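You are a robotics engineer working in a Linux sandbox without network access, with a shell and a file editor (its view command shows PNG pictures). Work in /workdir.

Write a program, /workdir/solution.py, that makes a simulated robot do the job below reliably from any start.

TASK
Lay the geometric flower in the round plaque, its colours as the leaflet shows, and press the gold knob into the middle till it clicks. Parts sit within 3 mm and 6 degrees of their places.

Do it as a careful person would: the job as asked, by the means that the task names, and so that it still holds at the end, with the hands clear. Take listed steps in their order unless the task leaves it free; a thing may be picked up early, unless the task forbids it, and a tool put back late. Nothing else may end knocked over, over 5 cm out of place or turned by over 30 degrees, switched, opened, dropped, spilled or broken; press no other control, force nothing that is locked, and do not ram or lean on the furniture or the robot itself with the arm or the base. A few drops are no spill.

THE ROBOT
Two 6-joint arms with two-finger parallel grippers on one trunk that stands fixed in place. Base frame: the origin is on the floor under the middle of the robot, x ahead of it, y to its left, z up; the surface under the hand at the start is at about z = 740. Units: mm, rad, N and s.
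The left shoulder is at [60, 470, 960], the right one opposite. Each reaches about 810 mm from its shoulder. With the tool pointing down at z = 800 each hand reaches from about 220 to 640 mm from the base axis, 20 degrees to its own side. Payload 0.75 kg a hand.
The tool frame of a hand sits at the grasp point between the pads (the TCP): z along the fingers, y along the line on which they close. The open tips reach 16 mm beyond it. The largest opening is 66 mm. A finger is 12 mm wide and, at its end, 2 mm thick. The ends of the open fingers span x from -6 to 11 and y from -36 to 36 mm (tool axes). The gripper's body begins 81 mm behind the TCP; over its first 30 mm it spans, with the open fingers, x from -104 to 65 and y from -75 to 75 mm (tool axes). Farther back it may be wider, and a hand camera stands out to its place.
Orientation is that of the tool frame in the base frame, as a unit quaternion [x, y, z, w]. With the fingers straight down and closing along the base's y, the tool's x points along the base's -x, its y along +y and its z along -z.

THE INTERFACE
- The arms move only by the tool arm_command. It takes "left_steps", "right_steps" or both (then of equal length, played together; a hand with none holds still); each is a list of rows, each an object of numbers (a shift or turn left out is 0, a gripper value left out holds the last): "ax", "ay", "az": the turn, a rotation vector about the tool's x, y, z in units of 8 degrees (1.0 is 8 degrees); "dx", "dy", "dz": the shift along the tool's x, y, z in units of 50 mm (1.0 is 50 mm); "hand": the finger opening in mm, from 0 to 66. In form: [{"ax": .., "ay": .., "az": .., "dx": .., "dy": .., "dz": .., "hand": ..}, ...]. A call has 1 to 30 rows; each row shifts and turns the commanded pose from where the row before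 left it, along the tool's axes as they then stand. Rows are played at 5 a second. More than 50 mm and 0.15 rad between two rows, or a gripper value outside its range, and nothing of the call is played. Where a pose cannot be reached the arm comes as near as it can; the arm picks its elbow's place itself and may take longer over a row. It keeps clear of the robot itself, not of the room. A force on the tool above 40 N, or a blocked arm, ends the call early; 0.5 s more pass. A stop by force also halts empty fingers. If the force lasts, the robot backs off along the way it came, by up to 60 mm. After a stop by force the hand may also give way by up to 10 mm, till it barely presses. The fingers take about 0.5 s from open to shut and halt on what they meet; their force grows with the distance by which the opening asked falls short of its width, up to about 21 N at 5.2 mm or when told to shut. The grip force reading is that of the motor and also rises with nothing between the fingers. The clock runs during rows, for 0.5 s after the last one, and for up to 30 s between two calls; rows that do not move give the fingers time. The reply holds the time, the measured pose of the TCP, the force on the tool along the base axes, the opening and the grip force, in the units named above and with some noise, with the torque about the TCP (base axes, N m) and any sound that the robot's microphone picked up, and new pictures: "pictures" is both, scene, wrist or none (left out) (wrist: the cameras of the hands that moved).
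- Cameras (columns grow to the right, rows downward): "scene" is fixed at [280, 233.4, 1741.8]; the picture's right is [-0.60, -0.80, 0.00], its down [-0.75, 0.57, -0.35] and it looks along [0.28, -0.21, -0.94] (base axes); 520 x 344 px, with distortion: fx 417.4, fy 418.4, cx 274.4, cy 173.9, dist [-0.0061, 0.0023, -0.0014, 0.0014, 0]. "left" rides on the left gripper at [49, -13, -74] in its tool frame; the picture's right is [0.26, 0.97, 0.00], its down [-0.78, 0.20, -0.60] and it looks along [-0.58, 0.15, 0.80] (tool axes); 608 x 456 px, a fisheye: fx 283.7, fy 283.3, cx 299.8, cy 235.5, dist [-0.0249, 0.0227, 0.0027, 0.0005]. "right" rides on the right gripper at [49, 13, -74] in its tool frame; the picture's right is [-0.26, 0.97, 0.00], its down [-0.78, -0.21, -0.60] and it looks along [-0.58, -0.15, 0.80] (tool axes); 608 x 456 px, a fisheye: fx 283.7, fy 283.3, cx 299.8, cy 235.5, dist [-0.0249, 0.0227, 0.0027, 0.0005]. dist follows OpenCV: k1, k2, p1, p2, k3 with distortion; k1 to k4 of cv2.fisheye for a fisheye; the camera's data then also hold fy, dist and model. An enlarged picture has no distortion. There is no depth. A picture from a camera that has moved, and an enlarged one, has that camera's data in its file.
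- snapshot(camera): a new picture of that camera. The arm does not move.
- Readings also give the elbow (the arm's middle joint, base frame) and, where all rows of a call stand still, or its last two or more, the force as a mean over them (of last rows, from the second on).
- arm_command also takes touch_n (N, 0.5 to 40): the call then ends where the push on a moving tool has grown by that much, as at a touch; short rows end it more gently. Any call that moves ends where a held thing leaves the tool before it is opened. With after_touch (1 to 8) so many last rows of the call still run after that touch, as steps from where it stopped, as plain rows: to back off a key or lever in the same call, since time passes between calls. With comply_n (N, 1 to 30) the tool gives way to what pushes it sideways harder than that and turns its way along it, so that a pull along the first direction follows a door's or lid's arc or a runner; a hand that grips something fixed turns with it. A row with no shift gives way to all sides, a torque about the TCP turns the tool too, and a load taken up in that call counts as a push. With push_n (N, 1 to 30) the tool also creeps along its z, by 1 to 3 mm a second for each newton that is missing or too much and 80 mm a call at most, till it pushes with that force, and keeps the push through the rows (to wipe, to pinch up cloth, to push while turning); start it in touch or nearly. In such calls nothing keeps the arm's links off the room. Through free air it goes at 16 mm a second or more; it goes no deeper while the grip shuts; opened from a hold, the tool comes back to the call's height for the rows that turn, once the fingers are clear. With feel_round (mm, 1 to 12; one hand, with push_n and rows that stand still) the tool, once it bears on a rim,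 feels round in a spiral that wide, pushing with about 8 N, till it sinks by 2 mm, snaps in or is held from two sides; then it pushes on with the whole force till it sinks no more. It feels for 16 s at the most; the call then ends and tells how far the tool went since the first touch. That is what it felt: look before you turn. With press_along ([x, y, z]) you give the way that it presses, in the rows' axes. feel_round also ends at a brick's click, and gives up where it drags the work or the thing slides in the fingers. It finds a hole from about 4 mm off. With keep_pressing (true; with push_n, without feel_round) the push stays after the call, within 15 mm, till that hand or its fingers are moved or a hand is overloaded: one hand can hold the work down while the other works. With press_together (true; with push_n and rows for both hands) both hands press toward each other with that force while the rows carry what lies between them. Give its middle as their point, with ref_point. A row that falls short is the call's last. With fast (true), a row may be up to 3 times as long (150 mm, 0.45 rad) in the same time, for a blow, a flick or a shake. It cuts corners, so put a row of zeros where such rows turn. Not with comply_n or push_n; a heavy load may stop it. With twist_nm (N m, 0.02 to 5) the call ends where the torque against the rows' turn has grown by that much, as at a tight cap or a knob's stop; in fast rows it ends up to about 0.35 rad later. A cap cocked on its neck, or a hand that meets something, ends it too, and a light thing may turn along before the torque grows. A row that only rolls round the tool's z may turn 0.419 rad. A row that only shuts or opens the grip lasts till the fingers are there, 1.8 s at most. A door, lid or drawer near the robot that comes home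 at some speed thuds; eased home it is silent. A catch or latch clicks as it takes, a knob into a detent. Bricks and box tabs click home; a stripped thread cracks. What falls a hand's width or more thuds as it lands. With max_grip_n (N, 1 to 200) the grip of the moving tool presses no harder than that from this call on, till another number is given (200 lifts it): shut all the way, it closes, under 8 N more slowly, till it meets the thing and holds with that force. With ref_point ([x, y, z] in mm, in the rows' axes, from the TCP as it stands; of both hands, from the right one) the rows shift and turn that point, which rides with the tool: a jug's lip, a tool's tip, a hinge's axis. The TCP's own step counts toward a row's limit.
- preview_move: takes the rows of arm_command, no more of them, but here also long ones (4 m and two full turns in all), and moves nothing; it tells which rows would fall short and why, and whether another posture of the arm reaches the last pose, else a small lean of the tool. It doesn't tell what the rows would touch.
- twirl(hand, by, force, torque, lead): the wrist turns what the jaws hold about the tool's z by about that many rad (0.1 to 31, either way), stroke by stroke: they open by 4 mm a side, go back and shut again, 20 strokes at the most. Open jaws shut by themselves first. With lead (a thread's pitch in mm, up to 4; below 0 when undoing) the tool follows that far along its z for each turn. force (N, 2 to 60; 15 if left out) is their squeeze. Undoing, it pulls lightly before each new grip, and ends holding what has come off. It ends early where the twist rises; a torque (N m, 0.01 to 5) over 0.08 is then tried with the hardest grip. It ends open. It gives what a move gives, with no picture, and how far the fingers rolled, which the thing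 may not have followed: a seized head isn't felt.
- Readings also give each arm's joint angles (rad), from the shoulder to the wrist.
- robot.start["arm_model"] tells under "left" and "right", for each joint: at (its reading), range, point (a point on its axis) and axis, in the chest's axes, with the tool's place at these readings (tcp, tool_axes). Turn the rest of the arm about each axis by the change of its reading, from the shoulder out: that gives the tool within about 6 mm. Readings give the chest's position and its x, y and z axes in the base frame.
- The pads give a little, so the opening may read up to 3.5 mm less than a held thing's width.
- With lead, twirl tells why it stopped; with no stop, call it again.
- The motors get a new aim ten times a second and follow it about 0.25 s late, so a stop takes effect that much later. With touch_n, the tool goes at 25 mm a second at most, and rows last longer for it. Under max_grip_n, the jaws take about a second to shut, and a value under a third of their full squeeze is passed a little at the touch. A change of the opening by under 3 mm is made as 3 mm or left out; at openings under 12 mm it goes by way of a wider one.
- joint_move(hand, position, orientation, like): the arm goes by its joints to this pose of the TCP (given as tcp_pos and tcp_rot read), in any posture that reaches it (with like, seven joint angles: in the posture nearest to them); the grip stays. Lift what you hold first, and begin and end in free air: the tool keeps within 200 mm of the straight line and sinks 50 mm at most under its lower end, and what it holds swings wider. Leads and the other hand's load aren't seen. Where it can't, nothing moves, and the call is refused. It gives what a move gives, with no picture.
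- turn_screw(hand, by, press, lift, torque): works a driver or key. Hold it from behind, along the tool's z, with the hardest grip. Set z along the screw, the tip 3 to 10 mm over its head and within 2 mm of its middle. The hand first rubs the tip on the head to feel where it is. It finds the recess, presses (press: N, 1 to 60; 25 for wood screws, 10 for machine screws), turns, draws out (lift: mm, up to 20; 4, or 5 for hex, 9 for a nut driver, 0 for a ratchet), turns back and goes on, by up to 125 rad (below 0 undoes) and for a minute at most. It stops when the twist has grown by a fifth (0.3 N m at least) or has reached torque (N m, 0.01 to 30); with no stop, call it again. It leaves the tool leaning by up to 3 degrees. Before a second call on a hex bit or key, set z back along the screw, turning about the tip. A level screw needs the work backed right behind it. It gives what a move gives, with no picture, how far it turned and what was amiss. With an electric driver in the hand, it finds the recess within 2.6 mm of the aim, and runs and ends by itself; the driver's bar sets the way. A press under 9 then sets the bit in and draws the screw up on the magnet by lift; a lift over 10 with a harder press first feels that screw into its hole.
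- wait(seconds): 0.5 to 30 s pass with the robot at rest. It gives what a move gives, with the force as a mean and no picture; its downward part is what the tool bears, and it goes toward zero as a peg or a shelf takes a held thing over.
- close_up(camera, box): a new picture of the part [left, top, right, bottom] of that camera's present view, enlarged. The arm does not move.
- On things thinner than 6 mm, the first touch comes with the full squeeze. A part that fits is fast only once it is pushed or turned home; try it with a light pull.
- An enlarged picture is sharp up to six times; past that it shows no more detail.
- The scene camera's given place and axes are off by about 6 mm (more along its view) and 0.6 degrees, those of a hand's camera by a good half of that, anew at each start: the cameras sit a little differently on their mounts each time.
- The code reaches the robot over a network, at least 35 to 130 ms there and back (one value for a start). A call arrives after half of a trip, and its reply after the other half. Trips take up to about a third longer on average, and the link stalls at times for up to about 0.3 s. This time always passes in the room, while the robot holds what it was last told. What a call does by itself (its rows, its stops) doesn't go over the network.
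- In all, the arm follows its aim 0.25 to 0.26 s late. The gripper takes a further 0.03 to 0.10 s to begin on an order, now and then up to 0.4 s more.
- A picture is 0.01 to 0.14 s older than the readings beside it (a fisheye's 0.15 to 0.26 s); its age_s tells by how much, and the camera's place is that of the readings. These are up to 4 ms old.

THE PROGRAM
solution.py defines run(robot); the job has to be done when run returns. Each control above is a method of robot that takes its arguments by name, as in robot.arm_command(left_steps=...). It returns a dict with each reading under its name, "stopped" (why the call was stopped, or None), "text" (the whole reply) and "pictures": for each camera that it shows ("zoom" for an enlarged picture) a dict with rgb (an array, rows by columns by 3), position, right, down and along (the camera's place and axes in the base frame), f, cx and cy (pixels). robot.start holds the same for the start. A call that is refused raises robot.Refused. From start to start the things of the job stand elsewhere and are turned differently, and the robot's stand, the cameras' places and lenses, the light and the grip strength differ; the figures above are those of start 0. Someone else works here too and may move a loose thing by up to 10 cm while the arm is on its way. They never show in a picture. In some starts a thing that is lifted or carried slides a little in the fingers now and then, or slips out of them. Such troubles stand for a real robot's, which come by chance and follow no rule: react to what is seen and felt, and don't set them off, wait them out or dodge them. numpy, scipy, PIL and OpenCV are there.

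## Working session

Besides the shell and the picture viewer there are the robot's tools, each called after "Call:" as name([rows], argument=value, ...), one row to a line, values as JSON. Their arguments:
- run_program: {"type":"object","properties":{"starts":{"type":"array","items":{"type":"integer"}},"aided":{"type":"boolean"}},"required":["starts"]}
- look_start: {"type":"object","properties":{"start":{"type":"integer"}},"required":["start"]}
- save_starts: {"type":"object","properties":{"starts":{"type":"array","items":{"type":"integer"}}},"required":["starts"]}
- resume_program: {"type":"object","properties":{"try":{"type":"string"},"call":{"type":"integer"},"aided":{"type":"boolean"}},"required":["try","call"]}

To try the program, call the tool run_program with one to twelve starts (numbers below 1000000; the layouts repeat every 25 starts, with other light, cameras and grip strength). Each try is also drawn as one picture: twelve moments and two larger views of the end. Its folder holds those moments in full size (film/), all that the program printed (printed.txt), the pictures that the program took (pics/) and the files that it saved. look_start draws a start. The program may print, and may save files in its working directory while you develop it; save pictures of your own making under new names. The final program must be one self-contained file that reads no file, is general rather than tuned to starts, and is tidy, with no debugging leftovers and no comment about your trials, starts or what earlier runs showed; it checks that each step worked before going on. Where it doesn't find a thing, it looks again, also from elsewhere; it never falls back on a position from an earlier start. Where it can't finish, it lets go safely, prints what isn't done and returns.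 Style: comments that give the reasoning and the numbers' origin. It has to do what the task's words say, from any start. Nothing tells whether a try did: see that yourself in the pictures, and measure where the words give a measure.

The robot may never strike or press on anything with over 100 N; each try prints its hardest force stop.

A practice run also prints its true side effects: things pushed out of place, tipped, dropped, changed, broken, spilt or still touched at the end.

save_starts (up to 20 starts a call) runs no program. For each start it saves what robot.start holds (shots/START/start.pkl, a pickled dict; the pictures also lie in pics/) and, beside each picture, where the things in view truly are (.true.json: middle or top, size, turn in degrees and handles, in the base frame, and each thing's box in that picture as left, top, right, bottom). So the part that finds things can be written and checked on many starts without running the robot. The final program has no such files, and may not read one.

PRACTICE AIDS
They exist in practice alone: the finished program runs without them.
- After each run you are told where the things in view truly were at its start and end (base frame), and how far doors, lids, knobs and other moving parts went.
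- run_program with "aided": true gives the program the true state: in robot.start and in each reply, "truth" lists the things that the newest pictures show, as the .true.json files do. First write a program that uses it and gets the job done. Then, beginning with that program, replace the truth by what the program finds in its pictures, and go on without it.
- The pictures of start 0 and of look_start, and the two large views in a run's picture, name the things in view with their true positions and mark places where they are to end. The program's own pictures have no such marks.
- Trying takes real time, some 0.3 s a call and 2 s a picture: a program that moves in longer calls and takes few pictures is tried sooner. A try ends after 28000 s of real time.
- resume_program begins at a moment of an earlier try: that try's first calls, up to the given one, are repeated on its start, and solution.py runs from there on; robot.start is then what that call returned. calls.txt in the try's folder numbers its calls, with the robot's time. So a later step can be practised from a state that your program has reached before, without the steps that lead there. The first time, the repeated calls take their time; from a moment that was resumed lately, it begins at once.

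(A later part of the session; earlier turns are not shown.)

View /workdir/runs/079_start189/film.png

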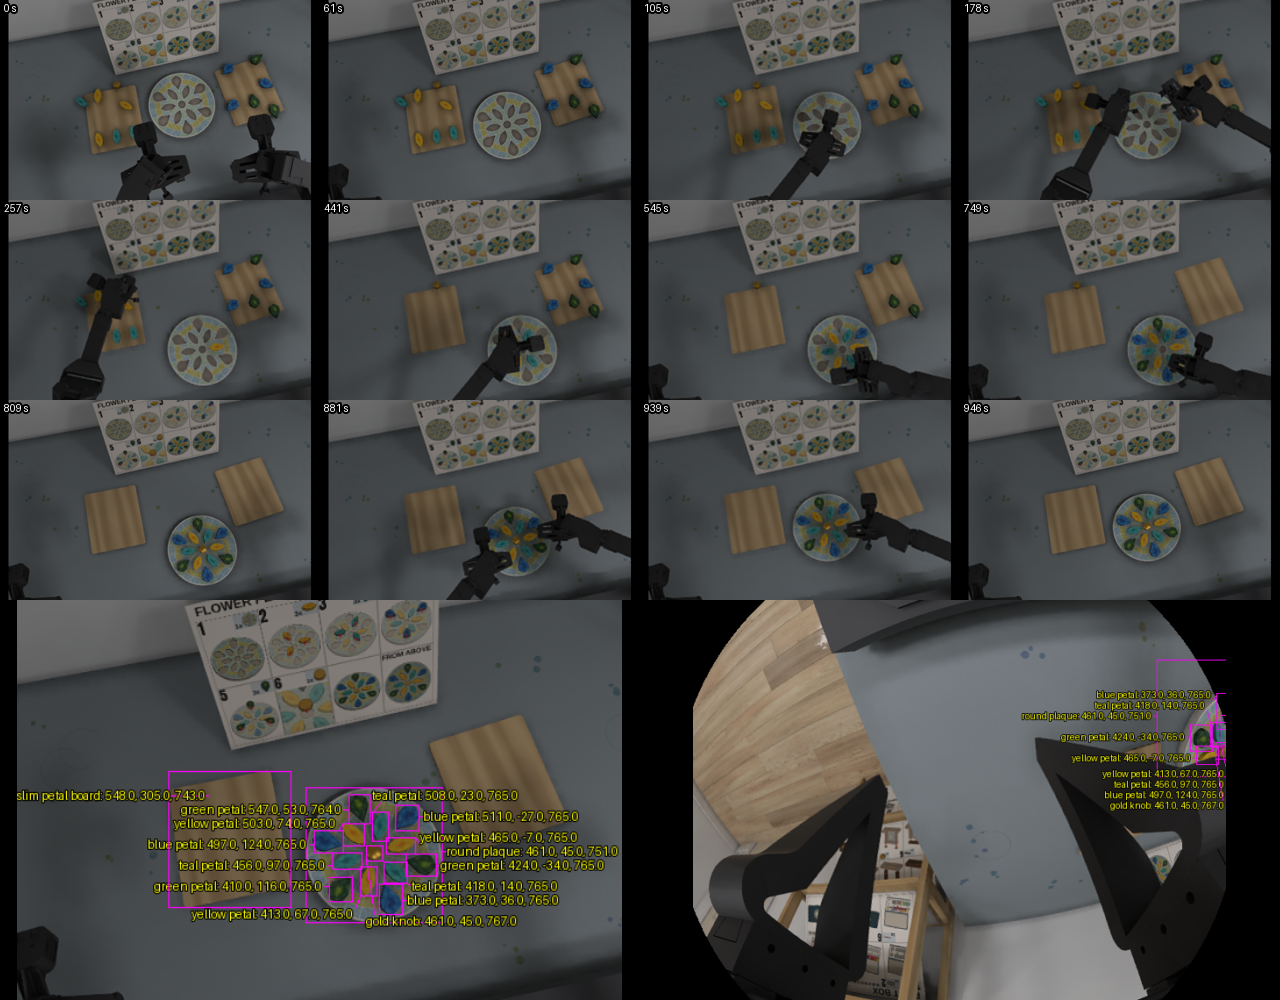

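Call:
run_program(starts=[190,191,192,193,194,195,196,197,198,199,200,201])

```text
start 190: the program ran to its end; ended at 894 s after 596 calls; force stops 0; side effects: none; picture: runs/080_start190/film.png
truly, at the start (base frame, mm): round plaque middle [540.0, 0.0, 751.0], turned 175.0 degrees; yellow petal middle [478.0, 319.0, 754.0], turned 7.0 degrees; teal petal middle [478.0, 255.0, 754.0], turned -5.0 degrees; yellow petal middle [579.0, 303.0, 754.0], turned -41.0 degrees; teal petal middle [478.0, 191.0, 754.0], turned 3.0 degrees; yellow petal middle [564.0, 191.0, 754.0], turned -2.0 degrees; teal petal middle [639.0, 320.0, 754.0], turned 80.0 degrees; blue petal middle [512.0, -197.0, 754.0], turned 120.0 degrees; green petal middle [497.0, -267.0, 754.0], turned 175.0 degrees; blue petal middle [587.0, -371.0, 754.0], turned -141.0 degrees; green petal middle [461.0, -361.0, 754.0], turned -150.0 degrees; blue petal middle [660.0, -221.0, 754.0], turned -11.0 degrees; green petal middle [583.0, -268.0, 754.0], turned 4.0 degrees; gold knob middle [632.0, 201.0, 756.0], turned 34.0 degrees; slim petal board middle [548.0, 255.0, 743.0], turned -90.0 degrees; wide petal board middle [542.0, -267.0, 743.0], turned -90.0 degrees
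truly, at the end (base frame, mm): round plaque middle [531.0, 0.0, 751.0], turned 174.0 degrees; yellow petal middle [552.0, -48.0, 765.0], turned -66.0 degrees; teal petal middle [582.0, -6.0, 765.0], turned 174.0 degrees; yellow petal middle [561.0, 42.0, 764.0], turned 55.0 degrees; teal petal middle [500.0, -42.0, 765.0], turned -125.0 degrees; yellow petal middle [479.0, 5.0, 765.0], turned 174.0 degrees; teal petal middle [509.0, 47.0, 765.0], turned -66.0 degrees; blue petal middle [602.0, -51.0, 765.0], turned -36.0 degrees; green petal middle [459.0, 50.0, 765.0], turned 144.0 degrees; blue petal middle [539.0, 87.0, 765.0], turned 84.0 degrees; green petal middle [610.0, 35.0, 765.0], turned 24.0 degrees; blue petal middle [451.0, -37.0, 765.0], turned -154.0 degrees; green petal middle [522.0, -88.0, 765.0], turned -96.0 degrees; gold knob middle [531.0, 0.0, 767.0], turned -13.0 degrees; wide petal board middle [542.0, -267.0, 743.0], turned -90.0 degrees
Looking again: stopped in row 4 (right hand): the held thing left the tool; the commanded pose is now the measured one
The flower is laid and the knob has clicked.

start 191: the program ran to its end; ended at 966 s after 625 calls; force stops 0; side effects: none; picture: runs/080_start191/film.png
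truly, at the start (base frame, mm): round plaque middle [543.0, -48.0, 751.0], turned -88.0 degrees; yellow petal middle [387.0, 326.0, 748.0], turned 123.0 degrees; teal petal middle [478.0, 205.0, 754.0], turned -5.0 degrees; yellow petal middle [481.0, 310.0, 753.0], turned 170.0 degrees; teal petal middle [478.0, 141.0, 754.0], turned 3.0 degrees; yellow petal middle [577.0, 152.0, 754.0], turned -26.0 degrees; teal petal middle [564.0, 205.0, 754.0], turned 4.0 degrees; blue petal middle [512.0, -284.0, 754.0], turned 88.0 degrees; green petal middle [673.0, -272.0, 753.0], turned -179.0 degrees; blue petal middle [460.0, -254.0, 754.0], turned -86.0 degrees; green petal middle [421.0, -370.0, 753.0], turned -25.0 degrees; blue petal middle [543.0, -356.0, 754.0], turned -20.0 degrees; green petal middle [675.0, -407.0, 752.0], turned 120.0 degrees; gold knob middle [659.0, 213.0, 756.0], turned 108.0 degrees; slim petal board middle [548.0, 205.0, 743.0], turned -90.0 degrees; wide petal board middle [548.0, -315.0, 743.0], turned -90.0 degrees
truly, at the end (base frame, mm): round plaque middle [538.0, -48.0, 751.0], turned -93.0 degrees; yellow petal middle [535.0, -99.0, 765.0], turned 87.0 degrees; teal petal middle [581.0, -75.0, 765.0], turned -33.0 degrees; yellow petal middle [583.0, -24.0, 765.0], turned -151.0 degrees; teal petal middle [491.0, -71.0, 765.0], turned -152.0 degrees; yellow petal middle [493.0, -19.0, 765.0], turned -33.0 degrees; teal petal middle [539.0, 4.0, 765.0], turned 87.0 degrees; blue petal middle [578.0, -125.0, 764.0], turned -63.0 degrees; green petal middle [490.0, -122.0, 765.0], turned -123.0 degrees; blue petal middle [584.0, 27.0, 765.0], turned 57.0 degrees; green petal middle [624.0, -52.0, 765.0], turned -3.0 degrees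; blue petal middle [450.0, -43.0, 765.0], turned 177.0 degrees; green petal middle [497.0, 30.0, 765.0], turned 117.0 degrees; gold knob middle [538.0, -48.0, 767.0], turned 95.0 degrees; wide petal board middle [548.0, -315.0, 743.0], turned -90.0 degrees
The flower is laid and the knob has clicked.

start 192: the program ran to its end; ended at 927 s after 593 calls; force stops 0; side effects: none; picture: runs/080_start192/film.png
truly, at the start (base frame, mm): round plaque middle [554.0, 42.0, 751.0], turned -84.0 degrees; yellow petal middle [478.0, 369.0, 754.0], turned 7.0 degrees; teal petal middle [484.0, 299.0, 754.0], turned 71.0 degrees; yellow petal middle [647.0, 346.0, 754.0], turned 178.0 degrees; teal petal middle [478.0, 241.0, 754.0], turned 3.0 degrees; yellow petal middle [543.0, 243.0, 754.0], turned -105.0 degrees; teal petal middle [564.0, 305.0, 754.0], turned 4.0 degrees; blue petal middle [476.0, -141.0, 754.0], turned -86.0 degrees; green petal middle [671.0, -176.0, 752.0], turned 109.0 degrees; blue petal middle [589.0, -151.0, 754.0], turned -8.0 degrees; green petal middle [505.0, -309.0, 754.0], turned 103.0 degrees; blue petal middle [613.0, -261.0, 754.0], turned 171.0 degrees; green petal middle [487.0, -207.0, 754.0], turned 171.0 degrees; gold knob middle [572.0, 352.0, 756.0], turned 158.0 degrees; wide petal board middle [548.0, -215.0, 743.0], turned -90.0 degrees; slim petal board middle [548.0, 305.0, 743.0], turned -90.0 degrees
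truly, at the end (base frame, mm): round plaque middle [543.0, 40.0, 751.0], turned -78.0 degrees; yellow petal middle [553.0, -10.0, 765.0], turned -78.0 degrees; teal petal middle [591.0, 24.0, 765.0], turned -19.0 degrees; yellow petal middle [492.0, 56.0, 765.0], turned 161.0 degrees; teal petal middle [504.0, 6.0, 765.0], turned -137.0 degrees; yellow petal middle [580.0, 75.0, 765.0], turned -136.0 degrees; teal petal middle [531.0, 91.0, 765.0], turned -78.0 degrees; blue petal middle [601.0, -24.0, 765.0], turned -48.0 degrees; green petal middle [515.0, -43.0, 765.0], turned -108.0 degrees; blue petal middle [569.0, 123.0, 765.0], turned 72.0 degrees; green petal middle [628.0, 59.0, 765.0], turned 12.0 degrees; blue petal middle [458.0, 22.0, 765.0], turned -168.0 degrees; green petal middle [483.0, 105.0, 765.0], turned 132.0 degrees; gold knob middle [543.0, 40.0, 767.0], turned 79.0 degrees; slim petal board middle [548.0, 305.0, 743.0], turned -90.0 degrees
The flower is laid and the knob has clicked.

start 193: the program ran to its end; ended at 940 s after 612 calls; force stops 0; side effects: none; picture: runs/080_start193/film.png
truly, at the start (base frame, mm): round plaque middle [552.0, 43.0, 751.0], turned -90.0 degrees; yellow petal middle [469.0, 360.0, 754.0], turned 11.0 degrees; teal petal middle [473.0, 296.0, 754.0], turned -1.0 degrees; yellow petal middle [600.0, 383.0, 754.0], turned 92.0 degrees; teal petal middle [477.0, 233.0, 754.0], turned 7.0 degrees; yellow petal middle [620.0, 215.0, 754.0], turned 119.0 degrees; teal petal middle [564.0, 311.0, 754.0], turned 40.0 degrees; blue petal middle [672.0, -154.0, 752.0], turned 93.0 degrees; green petal middle [469.0, -167.0, 754.0], turned 100.0 degrees; blue petal middle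 [541.0, -143.0, 754.0], turned 25.0 degrees; green petal middle [524.0, -286.0, 754.0], turned 42.0 degrees; blue petal middle [650.0, -325.0, 754.0], turned 149.0 degrees; green petal middle [600.0, -257.0, 754.0], turned -167.0 degrees; gold knob middle [548.0, 250.0, 756.0], turned -89.0 degrees; wide petal board middle [549.0, -233.0, 743.0], turned -88.0 degrees; slim petal board middle [543.0, 301.0, 743.0], turned -86.0 degrees
truly, at the end (base frame, mm): round plaque middle [528.0, 42.0, 751.0], turned -81.0 degrees; yellow petal middle [536.0, -10.0, 765.0], turned -80.0 degrees; teal petal middle [575.0, 23.0, 765.0], turned 158.0 degrees; yellow petal middle [567.0, 75.0, 765.0], turned 41.0 degrees; teal petal middle [487.0, 8.0, 765.0], turned -140.0 degrees; yellow petal middle [478.0, 60.0, 765.0], turned -22.0 degrees; teal petal middle [518.0, 93.0, 765.0], turned -80.0 degrees; blue petal middle [441.0, 27.0, 765.0], turned -170.0 degrees; green petal middle [471.0, 109.0, 765.0], turned 130.0 degrees; blue petal middle [558.0, 123.0, 765.0], turned 69.0 degrees; green petal middle [613.0, 56.0, 765.0], turned 10.0 degrees; blue petal middle [583.0, -26.0, 765.0], turned -51.0 degrees; green petal middle [496.0, -41.0, 765.0], turned -111.0 degrees; gold knob middle [528.0, 42.0, 767.0], turned -108.0 degrees; slim petal board middle [543.0, 301.0, 743.0], turned -86.0 degrees
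The flower is laid and the knob has clicked.

start 194: the program ran to its end; ended at 966 s after 615 calls; force stops 0; side effects: none; picture: runs/080_start194/film.png
truly, at the start (base frame, mm): round plaque middle [558.0, -5.0, 751.0], turned -90.0 degrees; yellow petal middle [473.0, 321.0, 754.0], turned 77.0 degrees; teal petal middle [478.0, 242.0, 754.0], turned 3.0 degrees; yellow petal middle [593.0, 325.0, 754.0], turned -35.0 degrees; teal petal middle [487.0, 179.0, 754.0], turned 11.0 degrees; yellow petal middle [551.0, 251.0, 754.0], turned -140.0 degrees; teal petal middle [648.0, 250.0, 754.0], turned -61.0 degrees; blue petal middle [485.0, -178.0, 754.0], turned 129.0 degrees; green petal middle [472.0, -279.0, 754.0], turned -126.0 degrees; blue petal middle [670.0, -256.0, 752.0], turned 104.0 degrees; green petal middle [473.0, -368.0, 754.0], turned 68.0 degrees; blue petal middle [589.0, -329.0, 754.0], turned 180.0 degrees; green petal middle [595.0, -225.0, 754.0], turned -51.0 degrees; gold knob middle [615.0, 150.0, 754.0], turned 20.0 degrees; slim petal board middle [548.0, 252.0, 743.0], turned -82.0 degrees; wide petal board middle [546.0, -266.0, 743.0], turned -88.0 degrees
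truly, at the end (base frame, mm): round plaque middle [550.0, -5.0, 751.0], turned -93.0 degrees; yellow petal middle [546.0, -57.0, 765.0], turned -93.0 degrees; teal petal middle [592.0, -33.0, 765.0], turned -34.0 degrees; yellow petal middle [505.0, 23.0, 765.0], turned 146.0 degrees; teal petal middle [503.0, -28.0, 765.0], turned -153.0 degrees; yellow petal middle [595.0, 19.0, 765.0], turned -152.0 degrees; teal petal middle [552.0, 47.0, 765.0], turned 87.0 degrees; blue petal middle [589.0, -83.0, 765.0], turned -63.0 degrees; green petal middle [509.0, 74.0, 765.0], turned 117.0 degrees; blue petal middle [597.0, 69.0, 765.0], turned 57.0 degrees; green petal middle [636.0, -9.0, 764.0], turned -3.0 degrees; blue petal middle [462.0, 0.0, 765.0], turned 177.0 degrees; green petal middle [501.0, -78.0, 765.0], turned -123.0 degrees; gold knob middle [550.0, -5.0, 767.0], turned 24.0 degrees; wide petal board middle [546.0, -266.0, 743.0], turned -88.0 degrees
The flower is laid and the knob has clicked.

start 195: the program ran to its end; ended at 946 s after 619 calls; force stops 0; side effects: none; picture: runs/080_start195/film.png
truly, at the start (base frame, mm): round plaque middle [558.0, -5.0, 751.0], turned -90.0 degrees; yellow petal middle [462.0, 350.0, 754.0], turned 80.0 degrees; teal petal middle [478.0, 255.0, 754.0], turned -5.0 degrees; yellow petal middle [557.0, 360.0, 754.0], turned -101.0 degrees; teal petal middle [478.0, 191.0, 754.0], turned 3.0 degrees; yellow petal middle [633.0, 331.0, 754.0], turned 94.0 degrees; teal petal middle [548.0, 215.0, 754.0], turned -52.0 degrees; blue petal middle [549.0, -183.0, 754.0], turned 97.0 degrees; green petal middle [434.0, -346.0, 754.0], turned -77.0 degrees; blue petal middle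 [668.0, -319.0, 754.0], turned -29.0 degrees; green petal middle [524.0, -267.0, 754.0], turned 96.0 degrees; blue petal middle [556.0, -346.0, 754.0], turned -102.0 degrees; green petal middle [670.0, -194.0, 752.0], turned 121.0 degrees; gold knob middle [619.0, 158.0, 756.0], turned -74.0 degrees; wide petal board middle [548.0, -265.0, 743.0], turned -90.0 degrees; slim petal board middle [548.0, 255.0, 743.0], turned -90.0 degrees
truly, at the end (base frame, mm): round plaque middle [545.0, -6.0, 751.0], turned -94.0 degrees; yellow petal middle [541.0, -57.0, 765.0], turned -94.0 degrees; teal petal middle [497.0, -28.0, 765.0], turned -153.0 degrees; yellow petal middle [590.0, 17.0, 765.0], turned -153.0 degrees; teal petal middle [587.0, -34.0, 765.0], turned -35.0 degrees; yellow petal middle [501.0, 23.0, 765.0], turned -34.0 degrees; teal petal middle [547.0, 46.0, 765.0], turned 86.0 degrees; blue petal middle [458.0, 0.0, 765.0], turned 176.0 degrees; green petal middle [631.0, -11.0, 765.0], turned -4.0 degrees; blue petal middle [593.0, 67.0, 765.0], turned 56.0 degrees; green petal middle [505.0, 73.0, 765.0], turned 116.0 degrees; blue petal middle [583.0, -84.0, 765.0], turned -64.0 degrees; green petal middle [495.0, -78.0, 765.0], turned -124.0 degrees; gold knob middle [545.0, -6.0, 767.0], turned -68.0 degrees; wide petal board middle [547.0, -265.0, 743.0], turned -90.0 degrees
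Looking again: a teal petal is not where it was seen
The flower is laid and the knob has clicked.

start 196: the program ran to its end; ended at 972 s after 604 calls; force stops 0; side effects: none; picture: runs/080_start196/film.png
truly, at the start (base frame, mm): round plaque middle [586.0, -50.0, 751.0], turned -89.0 degrees; yellow petal middle [481.0, 268.0, 754.0], turned 7.0 degrees; teal petal middle [481.0, 204.0, 754.0], turned -5.0 degrees; yellow petal middle [551.0, 303.0, 754.0], turned 175.0 degrees; teal petal middle [481.0, 140.0, 754.0], turned 3.0 degrees; yellow petal middle [674.0, 234.0, 752.0], turned -87.0 degrees; teal petal middle [562.0, 189.0, 754.0], turned -17.0 degrees; blue petal middle [511.0, -234.0, 754.0], turned -84.0 degrees; green petal middle [669.0, -295.0, 753.0], turned -58.0 degrees; blue petal middle [589.0, -251.0, 754.0], turned -8.0 degrees; green petal middle [503.0, -379.0, 754.0], turned 3.0 degrees; blue petal middle [645.0, -376.0, 754.0], turned 119.0 degrees; green petal middle [502.0, -316.0, 754.0], turned -175.0 degrees; gold knob middle [650.0, 112.0, 756.0], turned 128.0 degrees; slim petal board middle [551.0, 204.0, 743.0], turned -90.0 degrees
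truly, at the end (base frame, mm): round plaque middle [577.0, -45.0, 751.0], turned -90.0 degrees; yellow petal middle [577.0, -97.0, 765.0], turned -90.0 degrees; teal petal middle [621.0, -70.0, 765.0], turned 150.0 degrees; yellow petal middle [621.0, -19.0, 765.0], turned -148.0 degrees; teal petal middle [531.0, -71.0, 765.0], turned -149.0 degrees; yellow petal middle [531.0, -19.0, 765.0], turned 149.0 degrees; teal petal middle [576.0, 7.0, 765.0], turned -90.0 degrees; blue petal middle [620.0, 31.0, 765.0], turned 60.0 degrees; green petal middle [533.0, -121.0, 765.0], turned -120.0 degrees; blue petal middle [621.0, -120.0, 765.0], turned -60.0 degrees; green petal middle [532.0, 32.0, 764.0], turned 120.0 degrees; blue petal middle [488.0, -45.0, 765.0], turned -180.0 degrees; green petal middle [664.0, -45.0, 765.0], turned 0.0 degrees; gold knob middle [577.0, -45.0, 767.0], turned 138.0 degrees; wide petal board middle [548.0, -315.0, 743.0], turned -90.0 degrees
The flower is laid and the knob has clicked.

start 197: the program ran to its end; ended at 907 s after 596 calls; force stops 1, the hardest at 40 N; side effects: none; picture: runs/080_start197/film.png
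truly, at the start (base frame, mm): round plaque middle [574.0, 52.0, 751.0], turned 90.0 degrees; yellow petal middle [474.0, 371.0, 754.0], turned 10.0 degrees; teal petal middle [478.0, 307.0, 754.0], turned -2.0 degrees; yellow petal middle [650.0, 402.0, 754.0], turned 57.0 degrees; teal petal middle [482.0, 243.0, 754.0], turned 6.0 degrees; yellow petal middle [537.0, 347.0, 754.0], turned -75.0 degrees; teal petal middle [640.0, 332.0, 754.0], turned 154.0 degrees; blue petal middle [506.0, -128.0, 754.0], turned 86.0 degrees; green petal middle [503.0, -215.0, 754.0], turned 175.0 degrees; blue petal middle [630.0, -134.0, 754.0], turned 15.0 degrees; green petal middle [490.0, -327.0, 752.0], turned 143.0 degrees; blue petal middle [564.0, -288.0, 754.0], turned -81.0 degrees; green petal middle [640.0, -276.0, 754.0], turned -18.0 degrees; gold knob middle [636.0, 252.0, 756.0], turned -156.0 degrees; wide petal board middle [548.0, -215.0, 743.0], turned -90.0 degrees; slim petal board middle [548.0, 311.0, 743.0], turned -87.0 degrees
truly, at the end (base frame, mm): round plaque middle [555.0, 51.0, 751.0], turned 95.0 degrees; yellow petal middle [559.0, 0.0, 765.0], turned -85.0 degrees; teal petal middle [601.0, 29.0, 765.0], turned -27.0 degrees; yellow petal middle [507.0, 73.0, 765.0], turned 154.0 degrees; teal petal middle [511.0, 21.0, 765.0], turned -144.0 degrees; yellow petal middle [597.0, 81.0, 765.0], turned -144.0 degrees; teal petal middle [550.0, 103.0, 765.0], turned 95.0 degrees; blue petal middle [468.0, 44.0, 765.0], turned -175.0 degrees; green petal middle [504.0, 123.0, 765.0], turned 125.0 degrees; blue petal middle [592.0, 130.0, 765.0], turned 65.0 degrees; green petal middle [641.0, 59.0, 765.0], turned 5.0 degrees; blue petal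 middle [605.0, -20.0, 765.0], turned -55.0 degrees; green petal middle [517.0, -28.0, 765.0], turned -115.0 degrees; gold knob middle [555.0, 51.0, 767.0], turned 178.0 degrees; slim petal board middle [548.0, 312.0, 743.0], turned -87.0 degrees
Looking again: stopped in row 5 (right hand): the force on the tool passed its limit at 40 N (the readings are from after the stop); the commanded pose is now the measured one
The flower is laid and the knob has clicked.

start 198: the program ran to its end; ended at 911 s after 617 calls; force stops 0; side effects: none; picture: runs/080_start198/film.png
truly, at the start (base frame, mm): round plaque middle [558.0, 45.0, 751.0], turned -90.0 degrees; yellow petal middle [381.0, 402.0, 748.0], turned 166.0 degrees; teal petal middle [478.0, 305.0, 754.0], turned -5.0 degrees; yellow petal middle [621.0, 359.0, 754.0], turned -7.0 degrees; teal petal middle [478.0, 241.0, 754.0], turned 3.0 degrees; yellow petal middle [511.0, 411.0, 753.0], turned 161.0 degrees; teal petal middle [578.0, 300.0, 754.0], turned 177.0 degrees; blue petal middle [498.0, -126.0, 754.0], turned 155.0 degrees; green petal middle [499.0, -213.0, 754.0], turned 177.0 degrees; blue petal middle [631.0, -157.0, 754.0], turned 0.0 degrees; green petal middle [502.0, -277.0, 754.0], turned 5.0 degrees; blue petal middle [674.0, -307.0, 752.0], turned 136.0 degrees; green petal middle [615.0, -218.0, 754.0], turned 173.0 degrees; gold knob middle [563.0, 198.0, 755.0], turned -171.0 degrees; wide petal board middle [544.0, -211.0, 743.0], turned -88.0 degrees; slim petal board middle [548.0, 305.0, 743.0], turned -90.0 degrees
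truly, at the end (base frame, mm): round plaque middle [548.0, 43.0, 751.0], turned -88.0 degrees; yellow petal middle [549.0, -9.0, 765.0], turned 92.0 degrees; teal petal middle [593.0, 19.0, 765.0], turned -29.0 degrees; yellow petal middle [501.0, 67.0, 765.0], turned -28.0 degrees; teal petal middle [503.0, 15.0, 765.0], turned -147.0 degrees; yellow petal middle [590.0, 71.0, 765.0], turned 34.0 degrees; teal petal middle [545.0, 95.0, 765.0], turned 92.0 degrees; blue petal middle [594.0, -30.0, 765.0], turned -58.0 degrees; green petal middle [500.0, 117.0, 765.0], turned 122.0 degrees; blue petal middle [588.0, 120.0, 765.0], turned 62.0 degrees; green petal middle [634.0, 47.0, 765.0], turned 2.0 degrees; blue petal middle [460.0, 39.0, 765.0], turned -178.0 degrees; green petal middle [506.0, -34.0, 765.0], turned -118.0 degrees; gold knob middle [548.0, 43.0, 767.0], turned -134.0 degrees
Looking again: stopped in row 5 (right hand): the held thing left the tool; the commanded pose is now the measured one
The flower is laid and the knob has clicked.

start 199: the program ran to its end; ended at 1015 s after 634 calls; force stops 0; side effects: none; picture: runs/080_start199/film.png
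truly, at the start (base frame, mm): round plaque middle [521.0, 1.0, 751.0], turned -88.0 degrees; yellow petal middle [472.0, 329.0, 754.0], turned 141.0 degrees; teal petal middle [478.0, 255.0, 754.0], turned -5.0 degrees; yellow petal middle [575.0, 344.0, 754.0], turned 87.0 degrees; teal petal middle [478.0, 191.0, 754.0], turned 3.0 degrees; yellow petal middle [657.0, 205.0, 754.0], turned 158.0 degrees; teal petal middle [564.0, 255.0, 754.0], turned 4.0 degrees; blue petal middle [567.0, -343.0, 754.0], turned -95.0 degrees; green petal middle [640.0, -201.0, 754.0], turned -97.0 degrees; blue petal middle [460.0, -211.0, 754.0], turned 84.0 degrees; green petal middle [490.0, -278.0, 754.0], turned -14.0 degrees; blue petal middle [654.0, -342.0, 753.0], turned -67.0 degrees; green petal middle [574.0, -261.0, 754.0], turned 3.0 degrees; gold knob middle [670.0, 255.0, 755.0], turned 94.0 degrees; wide petal board middle [533.0, -260.0, 743.0], turned -91.0 degrees; slim petal board middle [548.0, 255.0, 743.0], turned -90.0 degrees
truly, at the end (base frame, mm): round plaque middle [515.0, 1.0, 751.0], turned -86.0 degrees; yellow petal middle [518.0, -51.0, 765.0], turned -86.0 degrees; teal petal middle [561.0, -21.0, 765.0], turned 154.0 degrees; yellow petal middle [557.0, 30.0, 765.0], turned 35.0 degrees; teal petal middle [471.0, -28.0, 765.0], turned -146.0 degrees; yellow petal middle [468.0, 24.0, 765.0], turned 154.0 degrees; teal petal middle [511.0, 53.0, 765.0], turned -86.0 degrees; blue petal middle [428.0, -5.0, 764.0], turned -176.0 degrees; green petal middle [476.0, -78.0, 765.0], turned -116.0 degrees; blue petal middle [564.0, -71.0, 764.0], turned -56.0 degrees; green petal middle [602.0, 7.0, 765.0], turned 4.0 degrees; blue petal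 middle [553.0, 80.0, 765.0], turned 64.0 degrees; green petal middle [465.0, 74.0, 765.0], turned 124.0 degrees; gold knob middle [515.0, 1.0, 767.0], turned 15.0 degrees; wide petal board middle [533.0, -260.0, 743.0], turned -92.0 degrees
Looking again: a gold knob is not where it was seen
The flower is laid and the knob has clicked.

start 200: the program ran to its end; ended at 876 s after 585 calls; force stops 0; side effects: none; picture: runs/080_start200/film.png
truly, at the start (base frame, mm): round plaque middle [558.0, -5.0, 751.0], turned -90.0 degrees; yellow petal middle [479.0, 334.0, 754.0], turned 2.0 degrees; teal petal middle [473.0, 270.0, 754.0], turned -10.0 degrees; yellow petal middle [625.0, 314.0, 754.0], turned -158.0 degrees; teal petal middle [468.0, 206.0, 754.0], turned -2.0 degrees; yellow petal middle [653.0, 242.0, 754.0], turned 95.0 degrees; teal petal middle [641.0, 158.0, 754.0], turned -172.0 degrees; blue petal middle [475.0, -181.0, 754.0], turned -151.0 degrees; green petal middle [520.0, -277.0, 754.0], turned -88.0 degrees; blue petal middle [589.0, -201.0, 754.0], turned -8.0 degrees; green petal middle [493.0, -360.0, 754.0], turned -129.0 degrees; blue petal middle [621.0, -378.0, 752.0], turned 101.0 degrees; green petal middle [663.0, -243.0, 754.0], turned -127.0 degrees; gold knob middle [579.0, 258.0, 756.0], turned 131.0 degrees; slim petal board middle [543.0, 264.0, 743.0], turned -95.0 degrees; wide petal board middle [548.0, -265.0, 743.0], turned -90.0 degrees
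truly, at the end (base frame, mm): round plaque middle [550.0, -3.0, 751.0], turned -89.0 degrees; yellow petal middle [550.0, -55.0, 765.0], turned -89.0 degrees; teal petal middle [505.0, -30.0, 765.0], turned 32.0 degrees; yellow petal middle [593.0, 24.0, 765.0], turned -147.0 degrees; teal petal middle [594.0, -28.0, 764.0], turned 151.0 degrees; yellow petal middle [503.0, 22.0, 765.0], turned -29.0 degrees; teal petal middle [548.0, 49.0, 765.0], turned 91.0 degrees; blue petal middle [595.0, -78.0, 765.0], turned -59.0 degrees; green petal middle [503.0, 71.0, 765.0], turned 121.0 degrees; blue petal middle [461.0, -6.0, 765.0], turned -178.0 degrees; green petal middle [636.0, -1.0, 765.0], turned 1.0 degrees; blue petal middle [591.0, 74.0, 765.0], turned 61.0 degrees; green petal middle [507.0, -80.0, 765.0], turned -119.0 degrees; gold knob middle [550.0, -3.0, 767.0], turned 94.0 degrees; slim petal board middle [543.0, 264.0, 743.0], turned -95.0 degrees; wide petal board middle [548.0, -265.0, 743.0], turned -90.0 degrees
Looking again: a teal petal is not where it was seen
The flower is laid and the knob has clicked.

start 201: the program ran to its end; ended at 909 s after 589 calls; force stops 0; side effects: none; picture: runs/080_start201/film.png
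truly, at the start (base frame, mm): round plaque middle [508.0, -46.0, 751.0], turned -89.0 degrees; yellow petal middle [475.0, 295.0, 754.0], turned -152.0 degrees; teal petal middle [478.0, 205.0, 754.0], turned -5.0 degrees; yellow petal middle [638.0, 180.0, 754.0], turned -151.0 degrees; teal petal middle [478.0, 141.0, 754.0], turned 3.0 degrees; yellow petal middle [549.0, 199.0, 754.0], turned -42.0 degrees; teal petal middle [563.0, 284.0, 754.0], turned 147.0 degrees; blue petal middle [469.0, -250.0, 754.0], turned 26.0 degrees; green petal middle [441.0, -377.0, 753.0], turned 85.0 degrees; blue petal middle [594.0, -240.0, 754.0], turned -5.0 degrees; green petal middle [541.0, -398.0, 754.0], turned 44.0 degrees; blue petal middle [587.0, -307.0, 754.0], turned -108.0 degrees; green petal middle [674.0, -338.0, 754.0], turned -133.0 degrees; gold knob middle [639.0, 257.0, 756.0], turned -69.0 degrees; slim petal board middle [548.0, 205.0, 743.0], turned -90.0 degrees; wide petal board middle [557.0, -306.0, 743.0], turned -87.0 degrees
truly, at the end (base frame, mm): round plaque middle [502.0, -44.0, 751.0], turned -93.0 degrees; yellow petal middle [499.0, -96.0, 765.0], turned 87.0 degrees; teal petal middle [545.0, -72.0, 765.0], turned -33.0 degrees; yellow petal middle [458.0, -17.0, 764.0], turned 148.0 degrees; teal petal middle [455.0, -68.0, 765.0], turned -153.0 degrees; yellow petal middle [548.0, -21.0, 765.0], turned 29.0 degrees; teal petal middle [504.0, 8.0, 765.0], turned 87.0 degrees; blue petal middle [549.0, 30.0, 765.0], turned 57.0 degrees; green petal middle [454.0, -118.0, 764.0], turned -123.0 degrees; blue petal middle [414.0, -40.0, 765.0], turned 177.0 degrees; green petal middle [589.0, -49.0, 765.0], turned -3.0 degrees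; blue petal middle [542.0, -122.0, 765.0], turned -63.0 degrees; green petal middle [461.0, 34.0, 765.0], turned 117.0 degrees; gold knob middle [502.0, -44.0, 767.0], turned -101.0 degrees; wide petal board middle [557.0, -306.0, 743.0], turned -87.0 degrees
The flower is laid and the knob has clicked.
```

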